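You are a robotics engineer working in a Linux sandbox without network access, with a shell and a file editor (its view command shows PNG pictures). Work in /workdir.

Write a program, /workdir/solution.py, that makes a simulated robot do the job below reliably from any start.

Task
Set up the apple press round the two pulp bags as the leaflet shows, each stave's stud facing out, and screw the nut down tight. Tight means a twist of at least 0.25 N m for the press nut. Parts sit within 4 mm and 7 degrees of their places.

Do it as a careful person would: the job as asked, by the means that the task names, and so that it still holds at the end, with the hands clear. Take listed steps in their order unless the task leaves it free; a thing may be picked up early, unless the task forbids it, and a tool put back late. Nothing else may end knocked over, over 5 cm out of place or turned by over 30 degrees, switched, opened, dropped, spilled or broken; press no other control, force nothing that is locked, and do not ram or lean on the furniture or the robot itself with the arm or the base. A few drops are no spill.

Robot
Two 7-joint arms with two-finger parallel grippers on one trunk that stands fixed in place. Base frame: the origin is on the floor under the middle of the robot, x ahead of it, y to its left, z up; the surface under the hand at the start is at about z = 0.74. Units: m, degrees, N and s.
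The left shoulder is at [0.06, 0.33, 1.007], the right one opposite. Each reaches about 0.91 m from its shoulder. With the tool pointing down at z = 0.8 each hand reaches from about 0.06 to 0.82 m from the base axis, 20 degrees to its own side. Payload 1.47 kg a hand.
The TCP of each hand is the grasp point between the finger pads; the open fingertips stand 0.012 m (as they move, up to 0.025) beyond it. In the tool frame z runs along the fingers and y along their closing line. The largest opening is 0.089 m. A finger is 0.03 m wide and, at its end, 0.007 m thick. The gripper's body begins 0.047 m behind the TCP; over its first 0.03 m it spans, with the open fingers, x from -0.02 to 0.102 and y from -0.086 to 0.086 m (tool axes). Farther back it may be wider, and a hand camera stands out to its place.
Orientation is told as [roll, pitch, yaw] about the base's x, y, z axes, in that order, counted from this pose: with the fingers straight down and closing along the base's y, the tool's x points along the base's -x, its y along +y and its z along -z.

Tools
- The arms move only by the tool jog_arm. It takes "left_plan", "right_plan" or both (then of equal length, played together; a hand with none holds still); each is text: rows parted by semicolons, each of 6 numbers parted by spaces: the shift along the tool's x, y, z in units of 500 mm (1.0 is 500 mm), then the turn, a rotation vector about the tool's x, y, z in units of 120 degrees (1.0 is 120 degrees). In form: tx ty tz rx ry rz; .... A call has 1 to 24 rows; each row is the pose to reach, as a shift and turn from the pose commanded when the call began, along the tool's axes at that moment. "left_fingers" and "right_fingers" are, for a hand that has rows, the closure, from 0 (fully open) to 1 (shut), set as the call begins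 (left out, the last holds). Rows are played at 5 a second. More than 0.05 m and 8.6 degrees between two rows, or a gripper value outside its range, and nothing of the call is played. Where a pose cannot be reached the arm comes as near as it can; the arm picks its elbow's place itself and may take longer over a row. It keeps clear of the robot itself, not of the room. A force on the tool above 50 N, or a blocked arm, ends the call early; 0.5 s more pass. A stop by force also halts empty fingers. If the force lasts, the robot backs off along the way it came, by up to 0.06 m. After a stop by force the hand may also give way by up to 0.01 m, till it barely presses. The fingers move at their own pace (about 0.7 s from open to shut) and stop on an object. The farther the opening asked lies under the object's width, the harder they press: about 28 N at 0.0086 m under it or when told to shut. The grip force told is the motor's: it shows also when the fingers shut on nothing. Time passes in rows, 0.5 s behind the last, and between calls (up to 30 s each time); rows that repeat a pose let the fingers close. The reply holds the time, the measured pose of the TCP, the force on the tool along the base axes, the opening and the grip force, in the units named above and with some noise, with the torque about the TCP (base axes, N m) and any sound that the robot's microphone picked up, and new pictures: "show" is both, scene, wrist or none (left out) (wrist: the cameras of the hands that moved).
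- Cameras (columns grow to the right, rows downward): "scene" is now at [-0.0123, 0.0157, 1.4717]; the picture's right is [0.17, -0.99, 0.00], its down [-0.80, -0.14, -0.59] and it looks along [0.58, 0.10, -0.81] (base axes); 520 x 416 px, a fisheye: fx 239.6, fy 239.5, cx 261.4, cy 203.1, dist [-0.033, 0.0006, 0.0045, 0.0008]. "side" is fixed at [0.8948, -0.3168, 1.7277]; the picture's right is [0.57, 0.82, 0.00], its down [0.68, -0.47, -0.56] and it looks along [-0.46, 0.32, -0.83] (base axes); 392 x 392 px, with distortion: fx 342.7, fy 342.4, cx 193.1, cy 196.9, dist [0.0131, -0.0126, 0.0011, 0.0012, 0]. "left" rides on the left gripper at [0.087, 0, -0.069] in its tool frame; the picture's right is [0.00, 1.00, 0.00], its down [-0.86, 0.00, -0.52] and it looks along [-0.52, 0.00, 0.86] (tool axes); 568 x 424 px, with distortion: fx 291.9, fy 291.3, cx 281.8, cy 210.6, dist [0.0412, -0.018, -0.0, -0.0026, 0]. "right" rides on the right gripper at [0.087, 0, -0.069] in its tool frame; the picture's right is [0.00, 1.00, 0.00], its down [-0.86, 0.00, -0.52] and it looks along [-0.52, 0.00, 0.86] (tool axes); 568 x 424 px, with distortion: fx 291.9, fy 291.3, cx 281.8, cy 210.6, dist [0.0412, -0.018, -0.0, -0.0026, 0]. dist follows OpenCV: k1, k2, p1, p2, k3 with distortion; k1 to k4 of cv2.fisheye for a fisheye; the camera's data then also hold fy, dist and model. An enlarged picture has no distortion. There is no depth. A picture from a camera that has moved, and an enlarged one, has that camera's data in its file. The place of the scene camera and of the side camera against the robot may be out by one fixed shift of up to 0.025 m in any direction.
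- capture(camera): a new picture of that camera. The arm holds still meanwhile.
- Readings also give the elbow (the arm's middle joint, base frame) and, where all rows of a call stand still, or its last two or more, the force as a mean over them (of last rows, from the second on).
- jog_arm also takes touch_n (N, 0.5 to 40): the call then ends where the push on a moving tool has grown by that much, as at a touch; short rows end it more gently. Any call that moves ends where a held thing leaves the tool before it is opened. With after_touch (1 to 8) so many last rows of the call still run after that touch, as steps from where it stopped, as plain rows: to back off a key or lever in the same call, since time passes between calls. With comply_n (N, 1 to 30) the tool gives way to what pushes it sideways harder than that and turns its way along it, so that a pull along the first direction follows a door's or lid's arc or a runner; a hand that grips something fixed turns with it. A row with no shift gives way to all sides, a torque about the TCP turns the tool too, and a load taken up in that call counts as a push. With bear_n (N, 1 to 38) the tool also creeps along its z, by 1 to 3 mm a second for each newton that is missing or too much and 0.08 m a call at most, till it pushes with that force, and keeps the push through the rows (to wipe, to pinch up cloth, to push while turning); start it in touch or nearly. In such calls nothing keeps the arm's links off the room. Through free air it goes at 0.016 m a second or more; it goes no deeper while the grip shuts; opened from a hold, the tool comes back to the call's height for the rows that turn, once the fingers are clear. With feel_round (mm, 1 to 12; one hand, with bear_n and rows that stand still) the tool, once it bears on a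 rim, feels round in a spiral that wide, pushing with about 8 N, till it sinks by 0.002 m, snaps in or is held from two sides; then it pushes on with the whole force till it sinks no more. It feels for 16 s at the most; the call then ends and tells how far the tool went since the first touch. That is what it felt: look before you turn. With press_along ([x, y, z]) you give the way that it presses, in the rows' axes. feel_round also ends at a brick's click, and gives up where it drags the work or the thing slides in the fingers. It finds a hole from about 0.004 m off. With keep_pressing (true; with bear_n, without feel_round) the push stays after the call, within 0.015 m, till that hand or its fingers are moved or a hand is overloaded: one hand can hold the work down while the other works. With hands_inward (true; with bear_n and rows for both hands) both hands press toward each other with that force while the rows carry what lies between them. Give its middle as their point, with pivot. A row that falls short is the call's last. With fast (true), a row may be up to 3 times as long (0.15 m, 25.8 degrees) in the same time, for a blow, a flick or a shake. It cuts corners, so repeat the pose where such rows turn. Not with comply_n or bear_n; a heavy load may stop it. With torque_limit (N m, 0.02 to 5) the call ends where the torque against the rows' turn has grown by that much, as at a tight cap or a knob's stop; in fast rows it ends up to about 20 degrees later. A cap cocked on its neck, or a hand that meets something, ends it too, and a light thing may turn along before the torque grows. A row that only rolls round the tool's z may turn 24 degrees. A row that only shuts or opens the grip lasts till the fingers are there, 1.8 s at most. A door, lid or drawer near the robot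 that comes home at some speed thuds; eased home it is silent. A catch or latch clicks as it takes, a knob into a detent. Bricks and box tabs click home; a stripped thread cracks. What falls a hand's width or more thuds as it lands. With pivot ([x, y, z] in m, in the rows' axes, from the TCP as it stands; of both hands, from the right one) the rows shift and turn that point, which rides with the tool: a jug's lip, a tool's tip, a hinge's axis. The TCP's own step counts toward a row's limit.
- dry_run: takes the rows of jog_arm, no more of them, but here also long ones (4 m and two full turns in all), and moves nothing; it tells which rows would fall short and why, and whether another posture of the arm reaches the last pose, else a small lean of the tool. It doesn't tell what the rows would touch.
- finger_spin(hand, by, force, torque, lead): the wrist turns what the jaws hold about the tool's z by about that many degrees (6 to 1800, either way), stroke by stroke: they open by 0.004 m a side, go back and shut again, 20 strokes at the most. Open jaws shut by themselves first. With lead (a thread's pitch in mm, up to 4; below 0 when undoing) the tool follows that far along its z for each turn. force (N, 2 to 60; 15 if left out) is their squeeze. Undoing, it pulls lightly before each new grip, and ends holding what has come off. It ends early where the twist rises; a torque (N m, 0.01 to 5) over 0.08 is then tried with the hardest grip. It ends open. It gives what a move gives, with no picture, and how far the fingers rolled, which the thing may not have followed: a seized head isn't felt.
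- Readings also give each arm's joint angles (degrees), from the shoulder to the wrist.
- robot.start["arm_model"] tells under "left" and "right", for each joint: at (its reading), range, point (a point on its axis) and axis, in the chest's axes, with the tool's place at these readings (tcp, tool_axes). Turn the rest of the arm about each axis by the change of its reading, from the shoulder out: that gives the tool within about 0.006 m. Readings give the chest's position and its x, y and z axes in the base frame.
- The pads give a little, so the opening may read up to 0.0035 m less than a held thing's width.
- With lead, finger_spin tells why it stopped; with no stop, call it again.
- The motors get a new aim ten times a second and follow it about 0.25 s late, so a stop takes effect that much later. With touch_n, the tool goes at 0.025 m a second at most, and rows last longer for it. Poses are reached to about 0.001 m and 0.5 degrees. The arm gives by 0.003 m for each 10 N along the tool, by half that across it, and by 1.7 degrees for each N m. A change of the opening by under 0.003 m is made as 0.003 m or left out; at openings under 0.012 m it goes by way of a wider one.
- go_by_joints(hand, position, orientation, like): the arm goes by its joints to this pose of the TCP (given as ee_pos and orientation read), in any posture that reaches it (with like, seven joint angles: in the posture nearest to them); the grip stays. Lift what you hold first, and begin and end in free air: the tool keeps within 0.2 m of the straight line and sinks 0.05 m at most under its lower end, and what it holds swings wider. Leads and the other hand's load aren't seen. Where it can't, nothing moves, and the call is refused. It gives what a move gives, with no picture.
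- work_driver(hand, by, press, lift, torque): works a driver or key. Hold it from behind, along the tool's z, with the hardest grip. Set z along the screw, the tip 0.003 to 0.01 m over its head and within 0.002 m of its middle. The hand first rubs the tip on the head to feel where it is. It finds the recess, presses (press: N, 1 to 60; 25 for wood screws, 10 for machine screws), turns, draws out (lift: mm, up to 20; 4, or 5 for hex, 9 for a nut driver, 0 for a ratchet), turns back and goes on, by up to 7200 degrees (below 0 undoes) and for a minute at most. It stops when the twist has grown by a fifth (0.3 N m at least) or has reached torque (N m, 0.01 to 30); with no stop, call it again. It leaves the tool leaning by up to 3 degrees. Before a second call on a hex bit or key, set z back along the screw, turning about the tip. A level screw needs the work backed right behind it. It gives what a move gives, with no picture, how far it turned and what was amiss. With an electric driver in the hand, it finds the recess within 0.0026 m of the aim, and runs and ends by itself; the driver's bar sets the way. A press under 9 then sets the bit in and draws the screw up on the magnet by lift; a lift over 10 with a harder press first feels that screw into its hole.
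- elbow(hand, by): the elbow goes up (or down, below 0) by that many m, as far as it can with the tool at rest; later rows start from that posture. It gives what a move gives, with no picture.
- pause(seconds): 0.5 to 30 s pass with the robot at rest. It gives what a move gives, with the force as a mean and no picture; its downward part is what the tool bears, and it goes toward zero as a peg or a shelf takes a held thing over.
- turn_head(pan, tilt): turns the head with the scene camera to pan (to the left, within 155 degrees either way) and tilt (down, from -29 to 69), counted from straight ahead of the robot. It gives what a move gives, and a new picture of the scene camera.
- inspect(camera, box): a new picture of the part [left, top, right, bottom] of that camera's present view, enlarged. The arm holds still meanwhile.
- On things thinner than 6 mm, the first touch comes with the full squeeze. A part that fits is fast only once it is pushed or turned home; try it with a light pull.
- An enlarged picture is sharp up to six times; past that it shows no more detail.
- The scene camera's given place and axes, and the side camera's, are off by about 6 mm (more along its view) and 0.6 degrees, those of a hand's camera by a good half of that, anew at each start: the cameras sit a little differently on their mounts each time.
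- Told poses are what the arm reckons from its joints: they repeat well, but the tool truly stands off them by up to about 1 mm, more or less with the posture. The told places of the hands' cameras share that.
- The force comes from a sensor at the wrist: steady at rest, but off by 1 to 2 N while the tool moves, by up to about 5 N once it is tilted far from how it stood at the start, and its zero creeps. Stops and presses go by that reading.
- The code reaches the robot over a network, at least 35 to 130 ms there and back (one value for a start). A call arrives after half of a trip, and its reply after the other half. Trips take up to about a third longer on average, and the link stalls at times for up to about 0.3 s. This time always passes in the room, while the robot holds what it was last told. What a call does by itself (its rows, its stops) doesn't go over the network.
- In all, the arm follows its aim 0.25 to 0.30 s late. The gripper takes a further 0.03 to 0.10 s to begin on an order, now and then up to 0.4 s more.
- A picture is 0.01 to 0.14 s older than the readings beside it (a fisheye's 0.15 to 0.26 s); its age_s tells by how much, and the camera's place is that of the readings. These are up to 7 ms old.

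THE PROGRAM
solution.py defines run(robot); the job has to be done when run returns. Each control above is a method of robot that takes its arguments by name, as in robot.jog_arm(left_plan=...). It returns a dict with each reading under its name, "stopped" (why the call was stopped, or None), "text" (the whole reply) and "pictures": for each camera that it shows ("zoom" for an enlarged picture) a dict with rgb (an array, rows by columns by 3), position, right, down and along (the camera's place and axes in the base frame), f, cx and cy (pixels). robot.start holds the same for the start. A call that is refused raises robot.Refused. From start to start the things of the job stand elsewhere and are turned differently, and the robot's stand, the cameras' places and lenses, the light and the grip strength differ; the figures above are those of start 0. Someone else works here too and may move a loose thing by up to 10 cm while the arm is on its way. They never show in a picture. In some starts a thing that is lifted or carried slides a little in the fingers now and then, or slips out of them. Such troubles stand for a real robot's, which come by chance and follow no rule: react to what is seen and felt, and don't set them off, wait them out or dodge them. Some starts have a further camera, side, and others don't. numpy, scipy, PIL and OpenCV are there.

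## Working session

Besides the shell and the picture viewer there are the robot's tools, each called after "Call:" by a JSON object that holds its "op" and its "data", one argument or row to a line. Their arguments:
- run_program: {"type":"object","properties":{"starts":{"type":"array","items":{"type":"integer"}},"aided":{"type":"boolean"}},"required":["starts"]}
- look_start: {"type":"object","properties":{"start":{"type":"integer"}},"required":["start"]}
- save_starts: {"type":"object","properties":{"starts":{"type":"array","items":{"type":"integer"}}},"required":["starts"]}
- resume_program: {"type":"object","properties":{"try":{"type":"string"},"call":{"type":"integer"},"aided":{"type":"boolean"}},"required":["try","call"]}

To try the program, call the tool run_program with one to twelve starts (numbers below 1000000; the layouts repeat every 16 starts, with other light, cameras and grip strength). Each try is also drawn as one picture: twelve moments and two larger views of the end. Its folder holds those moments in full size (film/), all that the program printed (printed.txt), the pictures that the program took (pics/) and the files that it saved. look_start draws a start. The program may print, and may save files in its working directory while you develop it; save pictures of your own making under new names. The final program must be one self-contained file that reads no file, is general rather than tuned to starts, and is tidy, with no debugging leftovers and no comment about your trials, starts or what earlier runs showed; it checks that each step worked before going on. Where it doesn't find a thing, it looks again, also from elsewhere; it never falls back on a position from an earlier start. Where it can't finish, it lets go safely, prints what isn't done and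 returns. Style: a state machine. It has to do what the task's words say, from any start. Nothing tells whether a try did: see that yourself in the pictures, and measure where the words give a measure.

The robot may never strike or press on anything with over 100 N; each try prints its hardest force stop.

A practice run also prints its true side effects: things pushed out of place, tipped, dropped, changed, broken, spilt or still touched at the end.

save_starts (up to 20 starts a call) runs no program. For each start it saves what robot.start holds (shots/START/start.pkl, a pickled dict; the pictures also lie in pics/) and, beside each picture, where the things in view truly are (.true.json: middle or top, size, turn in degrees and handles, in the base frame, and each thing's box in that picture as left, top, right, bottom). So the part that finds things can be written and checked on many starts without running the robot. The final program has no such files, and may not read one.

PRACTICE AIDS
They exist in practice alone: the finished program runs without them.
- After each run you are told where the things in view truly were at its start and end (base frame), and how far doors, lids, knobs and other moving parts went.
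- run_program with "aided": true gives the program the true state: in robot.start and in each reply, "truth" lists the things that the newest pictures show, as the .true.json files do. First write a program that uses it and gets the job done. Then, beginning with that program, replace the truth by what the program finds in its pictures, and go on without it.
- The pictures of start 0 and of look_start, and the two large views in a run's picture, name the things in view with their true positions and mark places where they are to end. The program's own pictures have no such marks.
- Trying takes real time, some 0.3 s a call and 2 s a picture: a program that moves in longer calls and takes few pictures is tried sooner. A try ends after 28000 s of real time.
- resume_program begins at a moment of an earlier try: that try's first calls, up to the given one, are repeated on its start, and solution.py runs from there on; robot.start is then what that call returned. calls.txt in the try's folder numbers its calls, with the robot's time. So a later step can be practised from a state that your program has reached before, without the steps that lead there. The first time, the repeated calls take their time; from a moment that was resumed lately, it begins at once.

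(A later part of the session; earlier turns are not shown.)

```bash
cd /workdir && cat src/c_views.py src/d_search.py
```

```text
# ---------------------------------------------------------------- pictures and edge fitting

class Camera:
    """A hand camera: where it sits on the tool, and how it shows colours."""

    def __init__(self, picture, tool):
        axes = np.column_stack([picture['right'], picture['down'], picture['along']])
        self.mount = self.told = inverse(tool) @ pose(Rotation.from_matrix(axes).as_matrix(), picture['position'])
        self.f, self.centre = picture['f'], np.array([picture['cx'], picture['cy']])
        self.size = np.array(picture['rgb'].shape[1::-1])
        self.table_tone = None

    def learn_colours(self, views):
        self.table_tone = table_tone(views)
        colours.cache_clear()

    def aimed(self, eye, target, yaw, above=6):
        """Tool pose that shows the target a little above the picture's middle, turned by yaw."""
        along, up = unit(np.subtract(target, eye)), turn(Z, yaw)[:3, 1] + 0.01 * Z
        return frame(eye, np.cross(along, up), along) @ turn(X, -above) @ inverse(self.mount)

    def window(self, tool, target, radius):
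        """The part of the picture that holds a ball round the target."""
        x = place(inverse(tool @ self.mount), target)
        half = np.clip(radius / x[2] * self.f / self.size[1], 1 / 12, 1 / 2) * self.size
        middle = np.clip(x[:2] / x[2] * self.f + self.centre, half, self.size - half)
        return np.concatenate([middle - half, middle + half]).round().astype(int).tolist()


class View:
    """One picture without distortion, with the state of the hand that took it."""

    def __init__(self, picture, camera, tool, opening):
        self.camera, self.tool, self.opening = camera, tool, opening
        self.f, self.centre = picture['f'], np.array([picture['cx'], picture['cy']])
        self.rgb = picture['rgb']
        self.size = np.array(self.rgb.shape[1::-1])
        self.lens = np.array([[self.f, 0, self.centre[0]], [0, self.f, self.centre[1]], [0, 0, 1]])
        if 'dist' in picture:
            given = self.lens.copy()
            given[1, 1] = picture['fy']
            maps = cv2.initUndistortRectifyMap(given, np.asarray(picture['dist']), None, self.lens,
                                               self.size.tolist(), cv2.CV_32FC1)
            self.rgb = cv2.remap(self.rgb, *maps, cv2.INTER_CUBIC, borderMode=cv2.BORDER_REPLICATE)

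    def smooth(self):
        return cv2.GaussianBlur(self.rgb.astype(np.float32), (0, 0), 0.6)

    @property
    def pose(self):
        return self.tool @ self.camera.mount

    def project(self, points):
        """Pixels and depths of points in the base frame."""
        q = place(inverse(self.pose), points)
        return q[..., :2] / np.maximum(q[..., 2:], 1e-3) * self.f + self.centre, q[..., 2]

    def frames(self, points, border):
        pixels, depth = self.project(points)
        return (depth > 0.02) & (pixels > border).all(-1) & (pixels < self.size - 1 - border).all(-1)

    def shows(self, points, border=3, blockers=()):
        """Which points are in the picture, and not behind the own fingers or a blocker."""
        seen, eye = self.frames(points, border), self.pose[:3, 3]
        for solids, T in [(fingers(whole_mm(self.opening)), self.tool), *blockers]:
            rays, to_middle = unit(points - eye), place(T, solids.middle) - eye
            near = seen & (np.linalg.norm(np.cross(rays, to_middle), axis=-1) < solids.radius)
            if near.any():
                seen[near] = ~solids.hides(place(inverse(T), eye), place(inverse(T), points[near]))
        return seen


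def sample(image, pixels):
    pixels = pixels.astype(np.float32)
    return cv2.remap(image, pixels[..., 0], pixels[..., 1], cv2.INTER_LINEAR,
                     borderMode=cv2.BORDER_REPLICATE)


def find_edges(view, pixels, along, reach):
    """For each pixel, the offset across `along` to the best edge within reach, and its contrast."""
    step = max(0.5, reach / 10)
    offsets = step * np.arange(-np.ceil(reach / step) - 2, np.ceil(reach / step) + 3)
    across = along[:, ::-1] * [-1, 1]
    line = pixels[:, None] + offsets[:, None] * across[:, None]
    colour = sum(sample(view.smooth, line + s * along[:, None]) for s in (-1.5, 0, 1.5)) / 3
    change = colour[:, 2:] - colour[:, :-2]
    grey = change.mean(2, keepdims=True)
    slope = np.sqrt(grey[..., 0] ** 2 + 3 * ((change - grey) ** 2).sum(2))
    slope /= colour.mean((1, 2))[:, None] + 25
    before, peak, after = slope[:, :-2], slope[:, 1:-1], slope[:, 2:]
    offsets = offsets[2:-2]
    merit = np.sqrt(peak) * (peak >= before) * (peak > after) * np.exp(-0.8 * (offsets / reach) ** 2)
    i, k = np.arange(len(pixels)), merit.argmax(1)
    bend = np.minimum(before[i, k] - 2 * peak[i, k] + after[i, k], -1e-9)
    offset = offsets[k] + step * np.clip((before[i, k] - after[i, k]) / (2 * bend), -0.5, 0.5)
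    return offset, peak[i, k] * (merit[i, k] > 0)


def visible_edges(shape, T, view, blockers):
    """Which of the shape's edge points a view should show."""
    eye = place(inverse(T), view.pose[:3, 3])
    sight = unit(eye - shape.points)
    one, other = (sight * shape.normals).sum(1), (sight * shape.others).sum(1)
    seen = (np.maximum(one, other) > 0.12) & (shape.sharp | (np.minimum(one, other) < 0.15))
    seen &= abs((sight * shape.tangents).sum(1)) < 0.93
    if seen.any():
        seen[seen] = ~shape.hides(eye, shape.points[seen])
        seen[seen] = view.shows(place(T, shape.points[seen]), 5, blockers)
    return seen


class Match:
    """How the edges in one view lie against a shape's edges, as weighted linear equations.

    `rows @ x = gaps` asks for the twist x of the shape, in its own frame, that closes the gaps.
    """

    def __init__(self, shape, T, view, reach, seen):
        points, tangents = shape.points[seen], shape.tangents[seen]
        pixels, depth = view.project(place(T, points))
        along = unit(view.project(place(T, points + 0.1 * MM * tangents))[0] - pixels)
        pixel = np.median(depth) / view.f
        reach = max(reach, 1.5 * pixel)
        offset, contrast = find_edges(view, pixels, along, reach / pixel)
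        across = along[:, ::-1] * [-1, 1]
        slant = (across * (pixels - view.centre)).sum(1) / view.f
        normal = np.column_stack([across, -slant]) @ (inverse(T) @ view.pose)[:3, :3].T
        self.rows = np.hstack([normal, np.cross(points, normal)])
        self.gaps, self.directions = offset * depth / view.f, abs(tangents).argmax(1)
        clear = np.clip((contrast - 0.02) / 0.06, 0, 1)
        self.scale = max(0.5 * pixel, 0.3 * reach)
        self.trust = clear / (1.5 * pixel + 0.4 * MM) ** 2
        self.agreement = clear * np.exp(-0.5 * (self.gaps / (0.6 * pixel + 0.3 * MM)) ** 2)


def solve_matches(matches, maps, spread, towards):
    """Robust least squares for unknowns x with a prior; `maps` give each match's twist from x."""
    rows = np.vstack([m.rows @ A for m, A in zip(matches, maps)])
    gaps, trust = (np.concatenate([getattr(m, k) for m in matches]) for k in ('gaps', 'trust'))
    scale = np.concatenate([np.full(len(m.gaps), m.scale) for m in matches])
    prior, x = spread ** -2.0, np.zeros(len(spread))
    for widen in (2.0, 1.4, 1.0, 1.0):
        weight = trust / (1 + ((rows @ x - gaps) / (widen * scale)) ** 2) ** 2
        information = rows.T @ (rows * weight[:, None]) + np.diag(prior)
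        x = np.linalg.solve(information, rows.T @ (weight * gaps) + prior * towards)
    return x


def spread(x, y, z, about_x, about_y, about_z):
    """How far a pose may be out along and about its own axes (millimetres, degrees)."""
    return np.concatenate([np.array([x, y, z]) * MM, np.radians([about_x, about_y, about_z])]) + 1e-6


class Fit:
    """A shape's pose fitted to the edges in some views.

    `due` counts the edge points to be seen along each of the shape's axes, and `found` those that were.
    `cover` is for the share of the shape that has the right colour. Each view may be shifted a little,
    as the arm that carries it stands off.
    """

    def __init__(self, shape, guess, views, allowed, reaches=(4, 2.5, 1.5, 1), blockers=(), play=0.5):
        self.pose, self.cover, self.found, self.due = guess, 0.0, np.zeros(3), np.zeros(3)
        slips = np.zeros((len(views), 3))
        for k, reach in enumerate([*reaches, reaches[-1]]):
            if k in (0, len(reaches) - 1):
                seen = [visible_edges(shape, self.pose, view, blockers) for view in views]
            used = [i for i in range(len(views)) if seen[i].sum() > 3]
            if not used:
                return
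            matches = [Match(shape, self.pose @ shift(slips[i]), views[i], reach * MM, seen[i]) for i in used]
            maps = np.tile(np.eye(6, 6 + slips.size), (len(used), 1, 1))
            for A, i in zip(maps, used):
                A[:3, 6 + 3 * i:9 + 3 * i] = np.eye(3)
            spreads = np.concatenate([allowed, np.full(slips.size, play * MM)])
            towards = np.concatenate([untwist(inverse(self.pose) @ guess), -slips.ravel()])
            x = solve_matches(matches, maps, spreads, towards)
            self.pose = self.pose @ twist(x[:6])
            slips += x[6:].reshape(-1, 3)
        for match in matches:
            self.found += np.bincount(match.directions, match.agreement, 3)
            self.due += np.bincount(match.directions, minlength=3)

    @property
    def count(self):
        return self.due.sum()

    @property
    def quality(self):
        return self.found.sum() / (self.count + 8)

    @property
    def merit(self):
        return self.quality + self.cover

    def convinces(self, quality, cover=0.4):
        return self.quality > quality and self.cover > cover


def adjoint(T):
    """Matrix that takes a twist in the frame T to the frame that T is given in."""
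    A = np.kron(np.eye(2), T[:3, :3])
    A[:3, 3:] = np.cross(T[:3, 3], T[:3, :3].T).T
    return A


def press_fit(guess, view, blockers=()):
    """The press as one view shows it. Its edges run close together, so this starts from all round the guess."""
    fits = []
    for by in level(np.vstack([(0, 0), circle(4, 6), circle(8, 12)]), 0) * MM:
        fits.append(Fit(PRESS, shift(by) @ guess, [view], spread(2, 2, 0.5, 0.01, 0.01, 1), (2.5, 2, 1.5, 1), blockers))
        if fits[-1].quality > 0.7:
            break
    return max(fits, key=lambda fit: fit.quality)


def calibrate(press, views):
    """Fits the cameras' mounts by the open fingers, and then together with the press's pose."""
    cameras = list(dict.fromkeys(view.camera for view in views))
    spreads = np.concatenate([spread(10, 10, 0.3, 0.02, 0.02, 5),
                              np.tile(spread(4, 4, 4, 0.4, 0.4, 0.4), len(cameras)),
                              np.tile(spread(0.5, 0.5, 0.5, 0.05, 0.05, 0.05), len(views))])
    press = guess = on_table(*press[:2, 3], heading(press))
    state = np.zeros((len(spreads) // 6, 6))
    mounts, slips = state[1:1 + len(cameras)], state[1 + len(cameras):]
    for camera in cameras:
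        camera.mount = camera.told
    for step, reach in enumerate((8, 6, 4, 3, 2, 1.5, 1.5, 1, 1, 1)):
        if step == 5:
            slips[:] = [untwist(inverse(press) @ press_fit(press, view).pose) for view in views]
        matches, maps = [], []
        for i, view in enumerate(views):
            shown = [(FINGERTIPS, view.tool, []), (PRESS, press @ twist(slips[i]), [0, 1 + len(cameras) + i])]
            for shape, T, moves in shown[:1 + (step >= 5)]:
                seen = visible_edges(shape, T, view, ()) if moves else view.frames(place(T, shape.points), 5)
                if seen.sum() > 3:
                    blocks = np.zeros((len(state), 6, 6))
                    blocks[moves], blocks[1 + cameras.index(view.camera)] = np.eye(6), -adjoint(inverse(T) @ view.pose)
                    matches.append(Match(shape, T, view, reach * MM, seen))
                    maps.append(np.hstack(blocks))
        state += solve_matches(matches, maps, spreads, -state.ravel()).reshape(-1, 6)
        press = guess @ twist(state[0])
        for camera, change in zip(cameras, mounts):
            camera.mount = camera.told @ twist(change)
    return press, np.concatenate([m.agreement for m in matches]).mean()


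# ---------------------------------------------------------------- finding things by their colours

WOOD, PALE, RED, WHITE, GREY = np.eye(5, dtype=np.float32)
CELL = 4 * MM


def tones(rgb):
    """Redness, yellowness and lightness on a log scale."""
    red, green, blue = np.moveaxis(np.log(np.maximum(rgb, 0) + 6), -1, 0)
    return np.stack([red - green, green - blue, (red + green + blue) / 3], -1)


def table_tone(views):
    """The commonest colour on the bench as these views show it."""
    spots = np.mgrid[0.3:0.7:0.01, -0.55:0.55:0.01, TABLE:TABLE + 0.5].reshape(3, -1).T
    found = np.vstack([tones(sample(v.smooth, v.project(spots[v.shows(spots)])[0][None])[0]) for v in views])
    tone = np.median(found, 0)
    for within in (0.12, 0.08):
        tone = np.median(found[np.linalg.norm((found - tone)[:, :2], axis=1) < within], 0)
    return tone.astype(np.float32)


def silhouette(view, solids, T, grow):
    mask = np.zeros(view.size[::-1], np.uint8)
    for piece in solids.pieces:
        corners, depth = view.project(place(T, piece))
        if (depth > 0.01).any():
            cv2.fillConvexPoly(mask, cv2.convexHull(corners[depth > 0.01].round().astype(np.int32)), 1)
    return cv2.dilate(mask, np.ones((2 * grow + 1,) * 2)) > 0


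@functools.lru_cache(20)
def colours(view):
    """How much each pixel looks like each colour."""
    def ramp(x, start, end):
        return np.clip((x - start) / (end - start), 0, 1)
    red, yellow, light = np.moveaxis(tones(view.smooth) - view.camera.table_tone, -1, 0)
    wood = ramp(yellow, 0.06, 0.16) * ramp(red - 0.45 * yellow, -0.16, -0.09) * ramp(red - yellow, 0.2, 0.05)
    pale = ramp(light, 0.15, 0.45) * ramp(red, 0.0, -0.07) * ramp(yellow, -0.12, -0.04)
    white = ramp(light, 0.1, 0.35) * ramp(yellow, -0.02, -0.09)
    grey = ramp(red + yellow, -0.08, -0.22) * ramp(light, 0.2, 0.0)
    return np.dstack([wood, pale, ramp(red - yellow, 0.15, 0.4), white, grey])


def unexplained(view, colour, known):
    """A colour's share in each pixel and that pixel's weight, leaving out the fingers and known parts.

    Grey counts in thin lines only.
    """
    maps = colours(view)
    share, weight = maps @ colour, np.float32(~silhouette(view, fingers(whole_mm(view.opening)), view.tool, 4))
    if colour is GREY:
        share = cv2.morphologyEx(share, cv2.MORPH_TOPHAT, np.ones((int(view.f / 12),) * 2))
    for part in known:
        mask = silhouette(view, *part.body, 1)
        weight[mask] *= np.clip(1 - maps[mask] @ (part.kind.colour > 0), 0, 1)
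    return np.dstack([share * weight, weight])


def coverage(shape, T, colour, views, blockers):
    """The share of a shape that has its colour, just inside its edges."""
    points = place(T, shape.points - 2 * MM * unit(shape.normals + shape.others))
    pixels = [view.project(points[view.shows(points, 3, blockers)])[0].round().astype(int) for view in views]
    found = np.concatenate([colours(view)[at[:, 1], at[:, 0]] @ colour for view, at in zip(views, pixels)])
    return found.sum() / (len(found) + 1)


class Rest:
    """A way for a shape to lie over the origin, and the turns to try it in.

    The part of the shape that tells it best lies higher than `above` and at an x under `before`.
    """

    def __init__(self, shape, span, step, tipped=np.eye(4), height=0.0, above=0.0, before=1.0):
        middle, lowest = place(tipped, shape.middle), place(tipped, shape.corners)[:, 2].min()
        self.shape, self.pose = shape, shift(-middle[0], -middle[1], height - lowest) @ tipped
        self.yaws, self.above, self.before = np.arange(0, span, step) - span // 2, above, before

    def probes(self):
        """Some points inside the shape, and some a little outside that it seldom covers from above."""
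        points = self.shape.scatter(20000, 8 * MM)
        points = points[(place(self.pose, points)[:, 2] > self.above) & (points[:, 0] < self.before)]
        distance = self.shape.distance(points)
        inside, outside = points[distance < -0.5 * MM], points[(distance > 3 * MM) & (distance < 8 * MM)][:600]
        eyes = place(inverse(self.pose), level(circle(0.25, 8, 22), 0.45))
        covered = np.mean([self.shape.hides(eye, 2 * outside - eye) for eye in eyes], 0)
        return place(self.pose, inside[:48]), place(self.pose, outside[covered < 0.55][:64])


class Space:
    """A grid over a part of the bench that tells in what share of the views each cell has a colour."""

    def __init__(self, views, low, high, colour, known):
        self.low = np.array([*low, TABLE])
        self.size = np.ceil(np.subtract(high, low) / CELL).astype(int)
        self.maps = [(view, unexplained(view, colour, known)) for view in views]
        self.layers = {}

    def layer(self, k):
        if k not in self.layers:
            grid = np.array([[0, CELL, self.low[0]], [CELL, 0, self.low[1]], [0, 0, TABLE + k * CELL], [0, 0, 1]])
            total = sum(cv2.warpPerspective(maps, view.lens @ inverse(view.pose)[:3] @ grid, self.size[::-1].tolist(),
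                                            flags=cv2.INTER_LINEAR | cv2.WARP_INVERSE_MAP) for view, maps in self.maps)
            self.layers[k] = total[..., 0] / (total[..., 1] + 0.5)
        return self.layers[k]

    def likeness(self, inside, outside):
        """For each place on the bench, how full of the colour the inside probes are and how free the others."""
        edge = int(abs(np.vstack([inside, outside])).max() / CELL) + 2
        shares = np.zeros((2, *self.size + 2 * edge), np.float32)
        for share, points in zip(shares, (inside, outside)):
            for i, j, k in np.round(points / CELL).astype(int):
                share[edge - i:, edge - j:][:self.size[0], :self.size[1]] += self.layer(k)
            share /= len(points)
        return (shares[0] ** 2 * (1 - shares[1]))[edge:-edge, edge:-edge]

    def guesses(self, rests):
        """The likeliest places for a shape in turn, each as a list of poses with the best first."""
        stances = [turn(Z, yaw) @ rest.pose for rest in rests for yaw in rest.yaws]
        maps = np.array([self.likeness(*(turned(points, yaw) for points in rest.probes))
                         for rest in rests for yaw in rest.yaws])
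        best = maps.max(0)
        peaks = np.argwhere((best == ndimage.maximum_filter(best, 5)) & (best > 0.05))
        for peak in sorted(peaks, key=lambda peak: -best[tuple(peak)]):
            corner = np.maximum(peak - 2, 0)
            near = maps[:, corner[0]:peak[0] + 3, corner[1]:peak[1] + 3]
            poses = []
            for k in np.argsort(-near.max((1, 2)))[:12]:
                cell = corner + np.unravel_index(near[k].argmax(), near[k].shape)
                poses.append(shift(self.low + [*cell * CELL, 0]) @ stances[k])
            yield poses


def best_views(views, point, count):
    """The views that show a point largest and nearest to their middle."""
    def merit(view):
        x = place(inverse(view.pose), point)
        return view.f * x[2] / (x @ x)
    return sorted((view for view in views if view.shows(point[None])[0]), key=merit, reverse=True)[:count]
```

```bash
cd /workdir && cat src/e_kinds.py src/f_bench.py
```

```text
# ---------------------------------------------------------------- the kinds of things

class Grasp:
    """A way to hold a part, from where the fingertips' middle goes (millimetres, in the part's frame).

    The fingers may stop short of that by up to `short`; `cost` tells how much other grasps are preferred.
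    """

    def __init__(self, tip, closing, way, width, short, cost):
        self.width, self.short, self.cost = width * MM, short * MM, cost
        self.pose = frame(np.multiply(tip, MM), closing, way) @ shift(0, 0, -fingertip(self.width))


def grasps(tip, closing, way, width, lean=0, short=0, cost=0.0):
    """A grasp that leans about its closing line, with the hand either way round."""
    way = turn(closing, lean)[:3, :3] @ way
    return [Grasp(tip, side * closing, way, width, short, cost + abs(lean) / 60) for side in (1, -1)]


def stave_grasps():
    """By the faces at the top end, as a stave is set in; the same at the bottom end; and all other ways."""
    setting, reverse = (
        joined(*[grasps((0, side * aside, end * (56 - depth)), X, -end * Z, 10, side * end * lean,
                        cost=abs(lean - 21) / 40)
                 for side in (1, -1) for lean, depth, aside in ((21, 18, 4), (28, 17, 6), (16, 16, 0), (36, 11, 6))])
        for end in (1, -1))
    for grasp in setting + reverse:
        seen_end_on = inverse(grasp.pose)[0, 3] < 0
        grasp.cost += 1.2 * seen_end_on
    flat = joined(*[grasps((face * (6.5 - abs(lean) / 5), 0, z), Y, face * X, 30, lean, 6, abs(z + 4) / 25)
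                    for face in (1, -1) for z in (-4, 4, -12, 12, -22, 22, -34, 34, -46, 46)
                    for lean in (0, 14, -14, 28, -28) if abs(z) < 40 or face * lean * z <= 0])
    on_edge = joined(*[grasps((0, edge * 8, z), X, edge * Y, 10, lean, 6, 0.3)
                       for edge in (1, -1) for z in (-4, -22, -40) for lean in (0, 25, -25)])
    steep = joined(*[grasps((0, 0, z), Y, face * X, 30, lean, 0, 0.2 + abs(z + 8) / 25)
                     for face in (1, -1) for z in (-8, -24, -40, 30) for lean in (45, -45, 65, -65)])
    return setting, reverse, flat + on_edge + steep


def bag_grasps():
    return joined(*[grasps((30, side * aside, 56), X, -Z, 38, -side * lean, cost=(aside - 24) / 10)
                    for side in (1, -1) for aside in (24, 26) for lean in (10, 22)])


def hoop_grasps():
    return joined(*[grasps((0, side * 91, 1.5 + abs(lean) / 4), X, -Z, 18, lean, 2)
                    for side in (1, -1) for lean in (0, 15, -15)])


def plate_grasps():
    return joined(*[grasps((x, 0, z), Y, -Z, 68, lean, cost=cost) for x, z, lean, cost in (
        (19, 27, 12, 0), (19, 30, 0, 0.3), (16, 30, 12, 0.4), (17, 31, 24, 0.4), (17, 33, -12, 0.8))])


def bridge_grasps():
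    return joined(*[grasps((0, y, 7 + abs(lean) / 5), X, -Z, 40, lean, 6, abs(y) / 30)
                    for y in (0, 20, -20, 36, -36) for lean in (0, 20, -20)])


def washer_grasps():
    return joined(*[grasps((0, 0, 1.3), turn(Z, a)[:3, 0], -Z, 36, short=2) for a in range(0, 180, 20)])


def nut_grasps():
    return grasps((0, 0, 4), X, -Z, 30, short=6) + grasps((0, 0, 6), Y, -Z, 58, short=4, cost=1.0)


def turns(step, span=360):
    return [turn(Z, a) for a in range(0, span, step)]


class Kind:
    """What all parts of one kind have in common.

    `rests` are the ways they may lie, `sure` is the quality of a fit that leaves no doubt, and
    `lookalikes` are small changes of pose that a fit may have missed. `seats` lists their places on the
    press, each in all its turns. A part is lined up at `entry` from its seat, in its own frame, and then
    goes straight down, held by one of the `setting` grasps. `slack` is the room to leave at each open
    finger, and `stances` are the ways to put a part down. A part that stops less than `leeway` over its
    seat slips in by itself, and the fingers need no room for the last `drop` of the way.
    """

    def __init__(self, name, shape, count, colour, rests, sure=0.6, lookalikes=(), seats=(), entry=(0, 0, 0),
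                 setting=(), other=(), slack=(4.5, 3, 2), stances=(np.eye(4),), leeway=4, drop=0):
        self.name, self.shape, self.count, self.colour, self.rests = name, shape, count, colour, rests
        self.sure, self.lookalikes, self.seats, self.entry = sure, lookalikes, seats, np.multiply(entry, MM)
        self.setting, self.grasps, self.slack = setting, [*setting, *other], np.multiply(slack, MM)
        self.stances, self.leeway, self.drop = stances, leeway * MM, drop * MM


def seats_at(height, *groups):
    return [[raised(T, height * MM) for T in group] for group in groups]


STAVE_RESTS = [Rest(BOARD, 180, 7.5, turn(Y, 90), height * MM) for height in (3, 16)] + [
    Rest(BOARD, 360, 7.5 if slope < 40 else 15, turn(Y, 90 - slope), 2 * MM) for slope in (10, 20, 32, 48, 70)] + [
    Rest(BOARD, 180, 15), Rest(BOARD, 180, 7.5, turn(X, 90))]
STAVE_TWINS = [np.eye(4), turn(X, 180), turn(Y, 180), turn(Z, 180)]
STAVE_TOPS, STAVE_BOTTOMS, STAVE_SIDES = stave_grasps()
HALVES = [turn(Z, 90)], [turn(Z, -90)]

BASES = Kind('press base', PRESS, 1, RED, (), lookalikes=turns(6, 36))
LEAFLETS = Kind('leaflet', LEAFLET, 1, WHITE, [Rest(LEAFLET, 90, 2, before=30 * MM)], 0.4,
                [shift(0, y * MM, 0) for y in (-30, -15, 15, 30)])
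RACKS = Kind('rack', RACK, 2, PALE + 0.6 * WOOD, [Rest(RACK, 180, 4, above=20 * MM)],
             lookalikes=[shift(0, y * MM, 0) for y in (-48, -20, -10, 10, 20, 48)]
             + [shift(x * MM, 0, 0) for x in (-16, -8, 8, 16)])
TRAYS = Kind('tray', TRAY, 1, WHITE, [Rest(TRAY, 180, 6, above=6 * MM)], 0.5,
             [turn(Z, 90)] + [shift(*by * MM, 0) for by in circle(10, 6)])
BAGS = Kind('bag', BAG, 2, PALE + 0.8 * WOOD, [Rest(BAG, 360, 8, height=2 * MM, above=68 * MM)], 0.5,
            [shift(x * MM, 0, 0) @ T for x in (-8, 8) for T in turns(360)] + [shift(0.058, 0, 0) @ turn(Z, 180)],
            seats_at(36, *HALVES), (12, 0, 26), bag_grasps(), slack=(6, 4))
STAVES = Kind('stave', STAVE, 10, WOOD, STAVE_RESTS, 0.62,
              [shift(0, 0, z * MM) for z in (-18, -9, 9, 18)] + [shift(x * MM, 0, 0) for x in (-9, 9)]
              + [turn(Z, a) for a in (-25, 25, 90)],
              seats_at(92, *[[turn(Z, a) @ shift(SOCKET_RADIUS, 0, 0)] for a in SOCKET_ANGLES]), (22, 0, 28),
              STAVE_TOPS, STAVE_BOTTOMS + STAVE_SIDES, stances=[turn(Y, a) for a in range(0, 360, 90)], leeway=11)
HOOPS = Kind('hoop', HOOP, 1, GREY, [Rest(HOOP, 180, 6)], 0.55, turns(10, 180), seats_at(123, turns(180)),
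             (0, 0, 45), hoop_grasps())
PLATES = Kind('half plate', PLATE, 2, WOOD, [Rest(PLATE, 360, 10)], 0.6, [shift(0.06, 0, 0) @ turn(Z, 180)],
              seats_at(116, *HALVES), (14, 0, 42), plate_grasps())
BRIDGES = Kind('bridge', BRIDGE, 1, PALE + 0.5 * WOOD, [Rest(BRIDGE, 180, 7.5)], 0.6, (),
               seats_at(158, turns(180)), (0, 0, 62), bridge_grasps())
WASHERS = Kind('washer', WASHER, 1, WHITE, [Rest(WASHER, 1, 1)], 0.55, (), seats_at(182, turns(30)),
               (0, 0, 38), washer_grasps(), leeway=13, drop=6)
NUTS = Kind('nut', NUT, 1, RED, [Rest(NUT, 180, 12)], 0.55, turns(30, 180), seats_at(203, turns(30)),
            (0, 0, 17), nut_grasps())
KINDS = BASES, LEAFLETS, RACKS, BAGS, TRAYS, BRIDGES, HOOPS, WASHERS, NUTS, PLATES, STAVES

# The leaflet's steps: a kind of part, and the seats to fill with it.
STEPS = [(BAGS, (0, 1)), (STAVES, range(5)), (STAVES, range(5, 10)), (HOOPS, (0,)), (PLATES, (0, 1)),
         (BRIDGES, (0,)), (WASHERS, (0,)), (NUTS, (0,))]


# ---------------------------------------------------------------- what is known of the bench

BRASS = 0.38
STUD_PROBES = STUD + MM * np.vstack([level(circle(radius, 6), x)[:, [2, 0, 1]]
                                     for x in (-1.5, 0, 1.5, 2.5) for radius in (1, 2.4)])


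class Setback(Exception):
    """A step did not work out."""


class Part:
    """A thing on the bench, in a hand or in its seat."""

    def __init__(self, kind, T):
        self.kind, self.shape, self.pose = kind, kind.shape, T
        self.seat, self.stud_seen = None, False

    @property
    def middle(self):
        return place(self.pose, self.shape.middle)

    @property
    def body(self):
        return self.shape, self.pose


def overlaps(shape, T, others):
    """Whether a good bit of the shape would lie inside other things."""
    core = place(T, shape.core)
    return sum((other.distance(place(inverse(U), core)) < 0).sum() for other, U in others) > 0.1 * len(core)


def stud_mark(T, views, blockers):
    """How much like brass the spot for a stave's stud looks; not a number if it is out of sight."""
    marks = []
    for view in views:
        points = place(T, STUD_PROBES)
        points = points[view.shows(points, 3, [*blockers, (BOARD, T)])]
        if len(points) >= 12:
            red, yellow, _ = (tones(sample(view.smooth, view.project(points)[0][None])[0]) - view.camera.table_tone).T
            marks.append(np.percentile(yellow - 1.2 * red, 60))
    return np.median(marks) if marks else np.nan


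def find_stud(stave, views, blockers, resting=True):
    """Turns a stave's pose so that its stud is where the views show it, or else where it is likeliest.

    A stave that rests on its stud has that end a little higher.
    """
    twins = np.array([stave.pose @ twin for twin in STAVE_TWINS])
    marks = np.array([stud_mark(T, views, blockers) for T in twins])
    odds = 4 * twins[:, 2, 2] - twins[:, 2, 0] if resting and not stave.stud_seen else np.array([3, 0, 1, 2])
    best = np.argmax(odds + 20 * (marks > BRASS) - 20 * (marks < BRASS))
    stave.stud_seen = (marks > BRASS).sum() == 1 or (stave.stud_seen and best == 0)
    stave.pose = twins[best]


def has_slid(before, fit, view):
    """Whether a stave that is seen edge-on shows its ends or its stud elsewhere than they were taken to be."""
    foot = np.linalg.norm(place(fit.pose - before, -STAVE_HALF * Z))
    return foot > 3.5 * MM or fit.found[0] < 0.75 * fit.due[0] or stud_mark(fit.pose, [view], ()) < BRASS


class Bench:
    """The parts found so far."""

    def __init__(self):
        self.press = Part(BASES, on_table(0.5, 0, 0))
        self.parts, self.vacated = [self.press], []

    def of(self, kind):
        return [part for part in self.parts if part.kind is kind]

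    def loose(self, kind):
        return [part for part in self.of(kind) if part.seat is None]

    def strays(self):
        """The parts that are on the press but not in a seat."""
        return [part for part in self.parts if part.seat is None and part.kind.grasps
                and np.linalg.norm((part.middle - self.press.pose[:3, 3])[:2]) < 0.09 and part.middle[2] > TABLE + 0.035]

    def missing(self, kind):
        return kind.count - len(self.of(kind))

    def bodies(self, *spare):
        return [part.body for part in self.parts if part not in spare]

    def neighbours(self, parts):
        """The loose parts of other kinds that lie near any of these."""
        return [other for other in self.parts if other.seat is None and other.kind.grasps and other not in parts
                and gap(*other.body, [part.body for part in parts], 0.04) < 0.04]

    def move_press(self, T):
        """Takes a new pose for the press, and for all that sits on it."""
        change, self.press.pose = T @ inverse(self.press.pose), T
        for part in self.parts:
            if part.seat is not None:
                part.pose = change @ part.pose

    def fit(self, kind, guesses, views, spare=(), blockers=()):
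        """The best fit of a resting part from any of the guesses, tried against its lookalikes."""
        views = best_views(views, place(guesses[0], kind.shape.middle), 6) or views
        allowed = spread(8, 6, 6, 6, 10, 12) if kind is STAVES else spread(6, 6, 1, 0.3, 0.3, 8)
        blockers = self.bodies(*spare) + list(blockers)

        def best(poses):
            fits = [Fit(kind.shape, T, views, allowed, (6, 4, 2.5, 1.5), blockers) for T in poses]
            for fit in fits:
                fit.cover = coverage(kind.shape, fit.pose, kind.colour, views, blockers)
            return max(fits, key=lambda fit: fit.merit)
        fit = best(guesses)
        if fit.quality > 0.6 * kind.sure and kind.lookalikes:
            fit = best([fit.pose] + [fit.pose @ change for change in kind.lookalikes])
        return fit

    def search(self, kind, views, low, high, effort):
        """Adds what the views show of the missing parts of a kind. More effort tries more, and asks less."""
        guesses = Space(views, low, high, kind.colour, self.parts).guesses(kind.rests)
        fits = []
        for poses in itertools.islice(guesses, 2 * self.missing(kind) + 1 + 6 * effort):
            taken = [(kind.shape, fit.pose) for fit in fits if fit.quality > kind.sure + 0.1]
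            if not overlaps(kind.shape, poses[0], taken):
                fits.append(self.fit(kind, poses[:3 + 4 * effort], views))
        for fit in sorted(fits, key=lambda fit: -fit.merit):
            good = fit.convinces(kind.sure - 0.04 * effort)
            if good and self.missing(kind) and not overlaps(kind.shape, fit.pose, self.bodies()):
                self.parts.append(Part(kind, fit.pose))
                if kind is STAVES:
                    find_stud(self.parts[-1], views, self.bodies(self.parts[-1]))

    def find_press(self, views):
        """Looks for the press base where it was, then all over; its sockets leave ten turns, its spout tells which."""
        before = self.press.pose
        fit = self.fit(BASES, [before], views, [self.press])
        if not fit.convinces(BASES.sure):
            space = Space(views, (0.25, -0.45), (0.85, 0.45), RED, ())
            bowl, round_it = np.vstack([circle(radius, 48) for radius in (80, 95)]), circle(110, 64)
            likeness = space.likeness(level(bowl, 45) * MM, level(round_it, 50) * MM)
            spot = space.low[:2] + CELL * np.array(np.unravel_index(likeness.argmax(), likeness.shape))
            self.move_press(on_table(*spot, heading(before)))
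            guesses = [on_table(*spot + by * MM, yaw) for by in (0, *circle(8, 6)) for yaw in (-12, 0, 12)]
            fit = self.fit(BASES, guesses, views, [self.press])
        if not fit.convinces(0.45):
            self.move_press(before)
            raise Setback('the press base is not in sight')
        self.move_press(max((fit.pose @ T for T in turns(36)), key=lambda T: coverage(SPOUT, T, RED, views, ())))

    def press_as_shown(self, view, hands=()):
        """The press's pose as a near view shows it; None if that shows it to have been moved."""
        for out, reaches in ((1.5, (2.5, 1.5, 1, 1)), (6, (8, 5, 3, 1.5, 1))):
            fit = Fit(PRESS, self.press.pose, [view], spread(out, out, 0.5, 0.01, 0.01, out / 2), reaches,
                      self.bodies(self.press) + list(hands))
            if fit.quality > BASES.sure:
                return fit.pose
        return self.press.pose if fit.count < 60 else None

    def is_seated(self, part, seat, views):
        """Whether the views show a part near enough to its seat."""
        fit = Fit(part.shape, seat, views, spread(3, 3, 3, 3, 3, 5), (4, 2.5, 1.5, 1), self.bodies(part))
        return (fit.quality > part.kind.sure - 0.1 and apart(fit.pose, seat)[1] < 5.5
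                and np.linalg.norm(place(fit.pose, part.shape.middle) - place(seat, part.shape.middle)) < 3.5 * MM)

    def refit(self, part, views):
        """Measures a resting part again; tells whether it is still about where it was."""
        fit = self.fit(part.kind, [part.pose], views, [part])
        if not fit.convinces(part.kind.sure - 0.08) and not fit.convinces(part.kind.sure, 0.25):
            return False
        part.pose = fit.pose
        if part.kind is STAVES:
            find_stud(part, views, self.bodies(part))
        return True

    def survey(self, views, low, high):
        """Measures the loose things that the views show again, and searches an area for those that are missing."""
        for part in [part for part in self.parts if part.seat is None and part.kind is not BASES]:
            outline = place(part.pose, part.shape.points[::5])
            shown = sum(view.shows(outline, 20, self.bodies(part)).mean() > 0.5 for view in views)
            if shown >= 2 and not self.refit(part, views):
                self.parts.remove(part)
        for effort in range(3):
            for kind in KINDS:
                if self.missing(kind):
                    self.search(kind, views, low, high, effort)

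    def spans(self, spots):
        """Which spots lie among the things that stand on the bench, and so on its top."""
        hull = ConvexHull([part.middle[:2] for part in self.parts] + self.vacated).equations
        return (spots @ hull[:, :2].T + hull[:, 2]).max(-1) < 0
```

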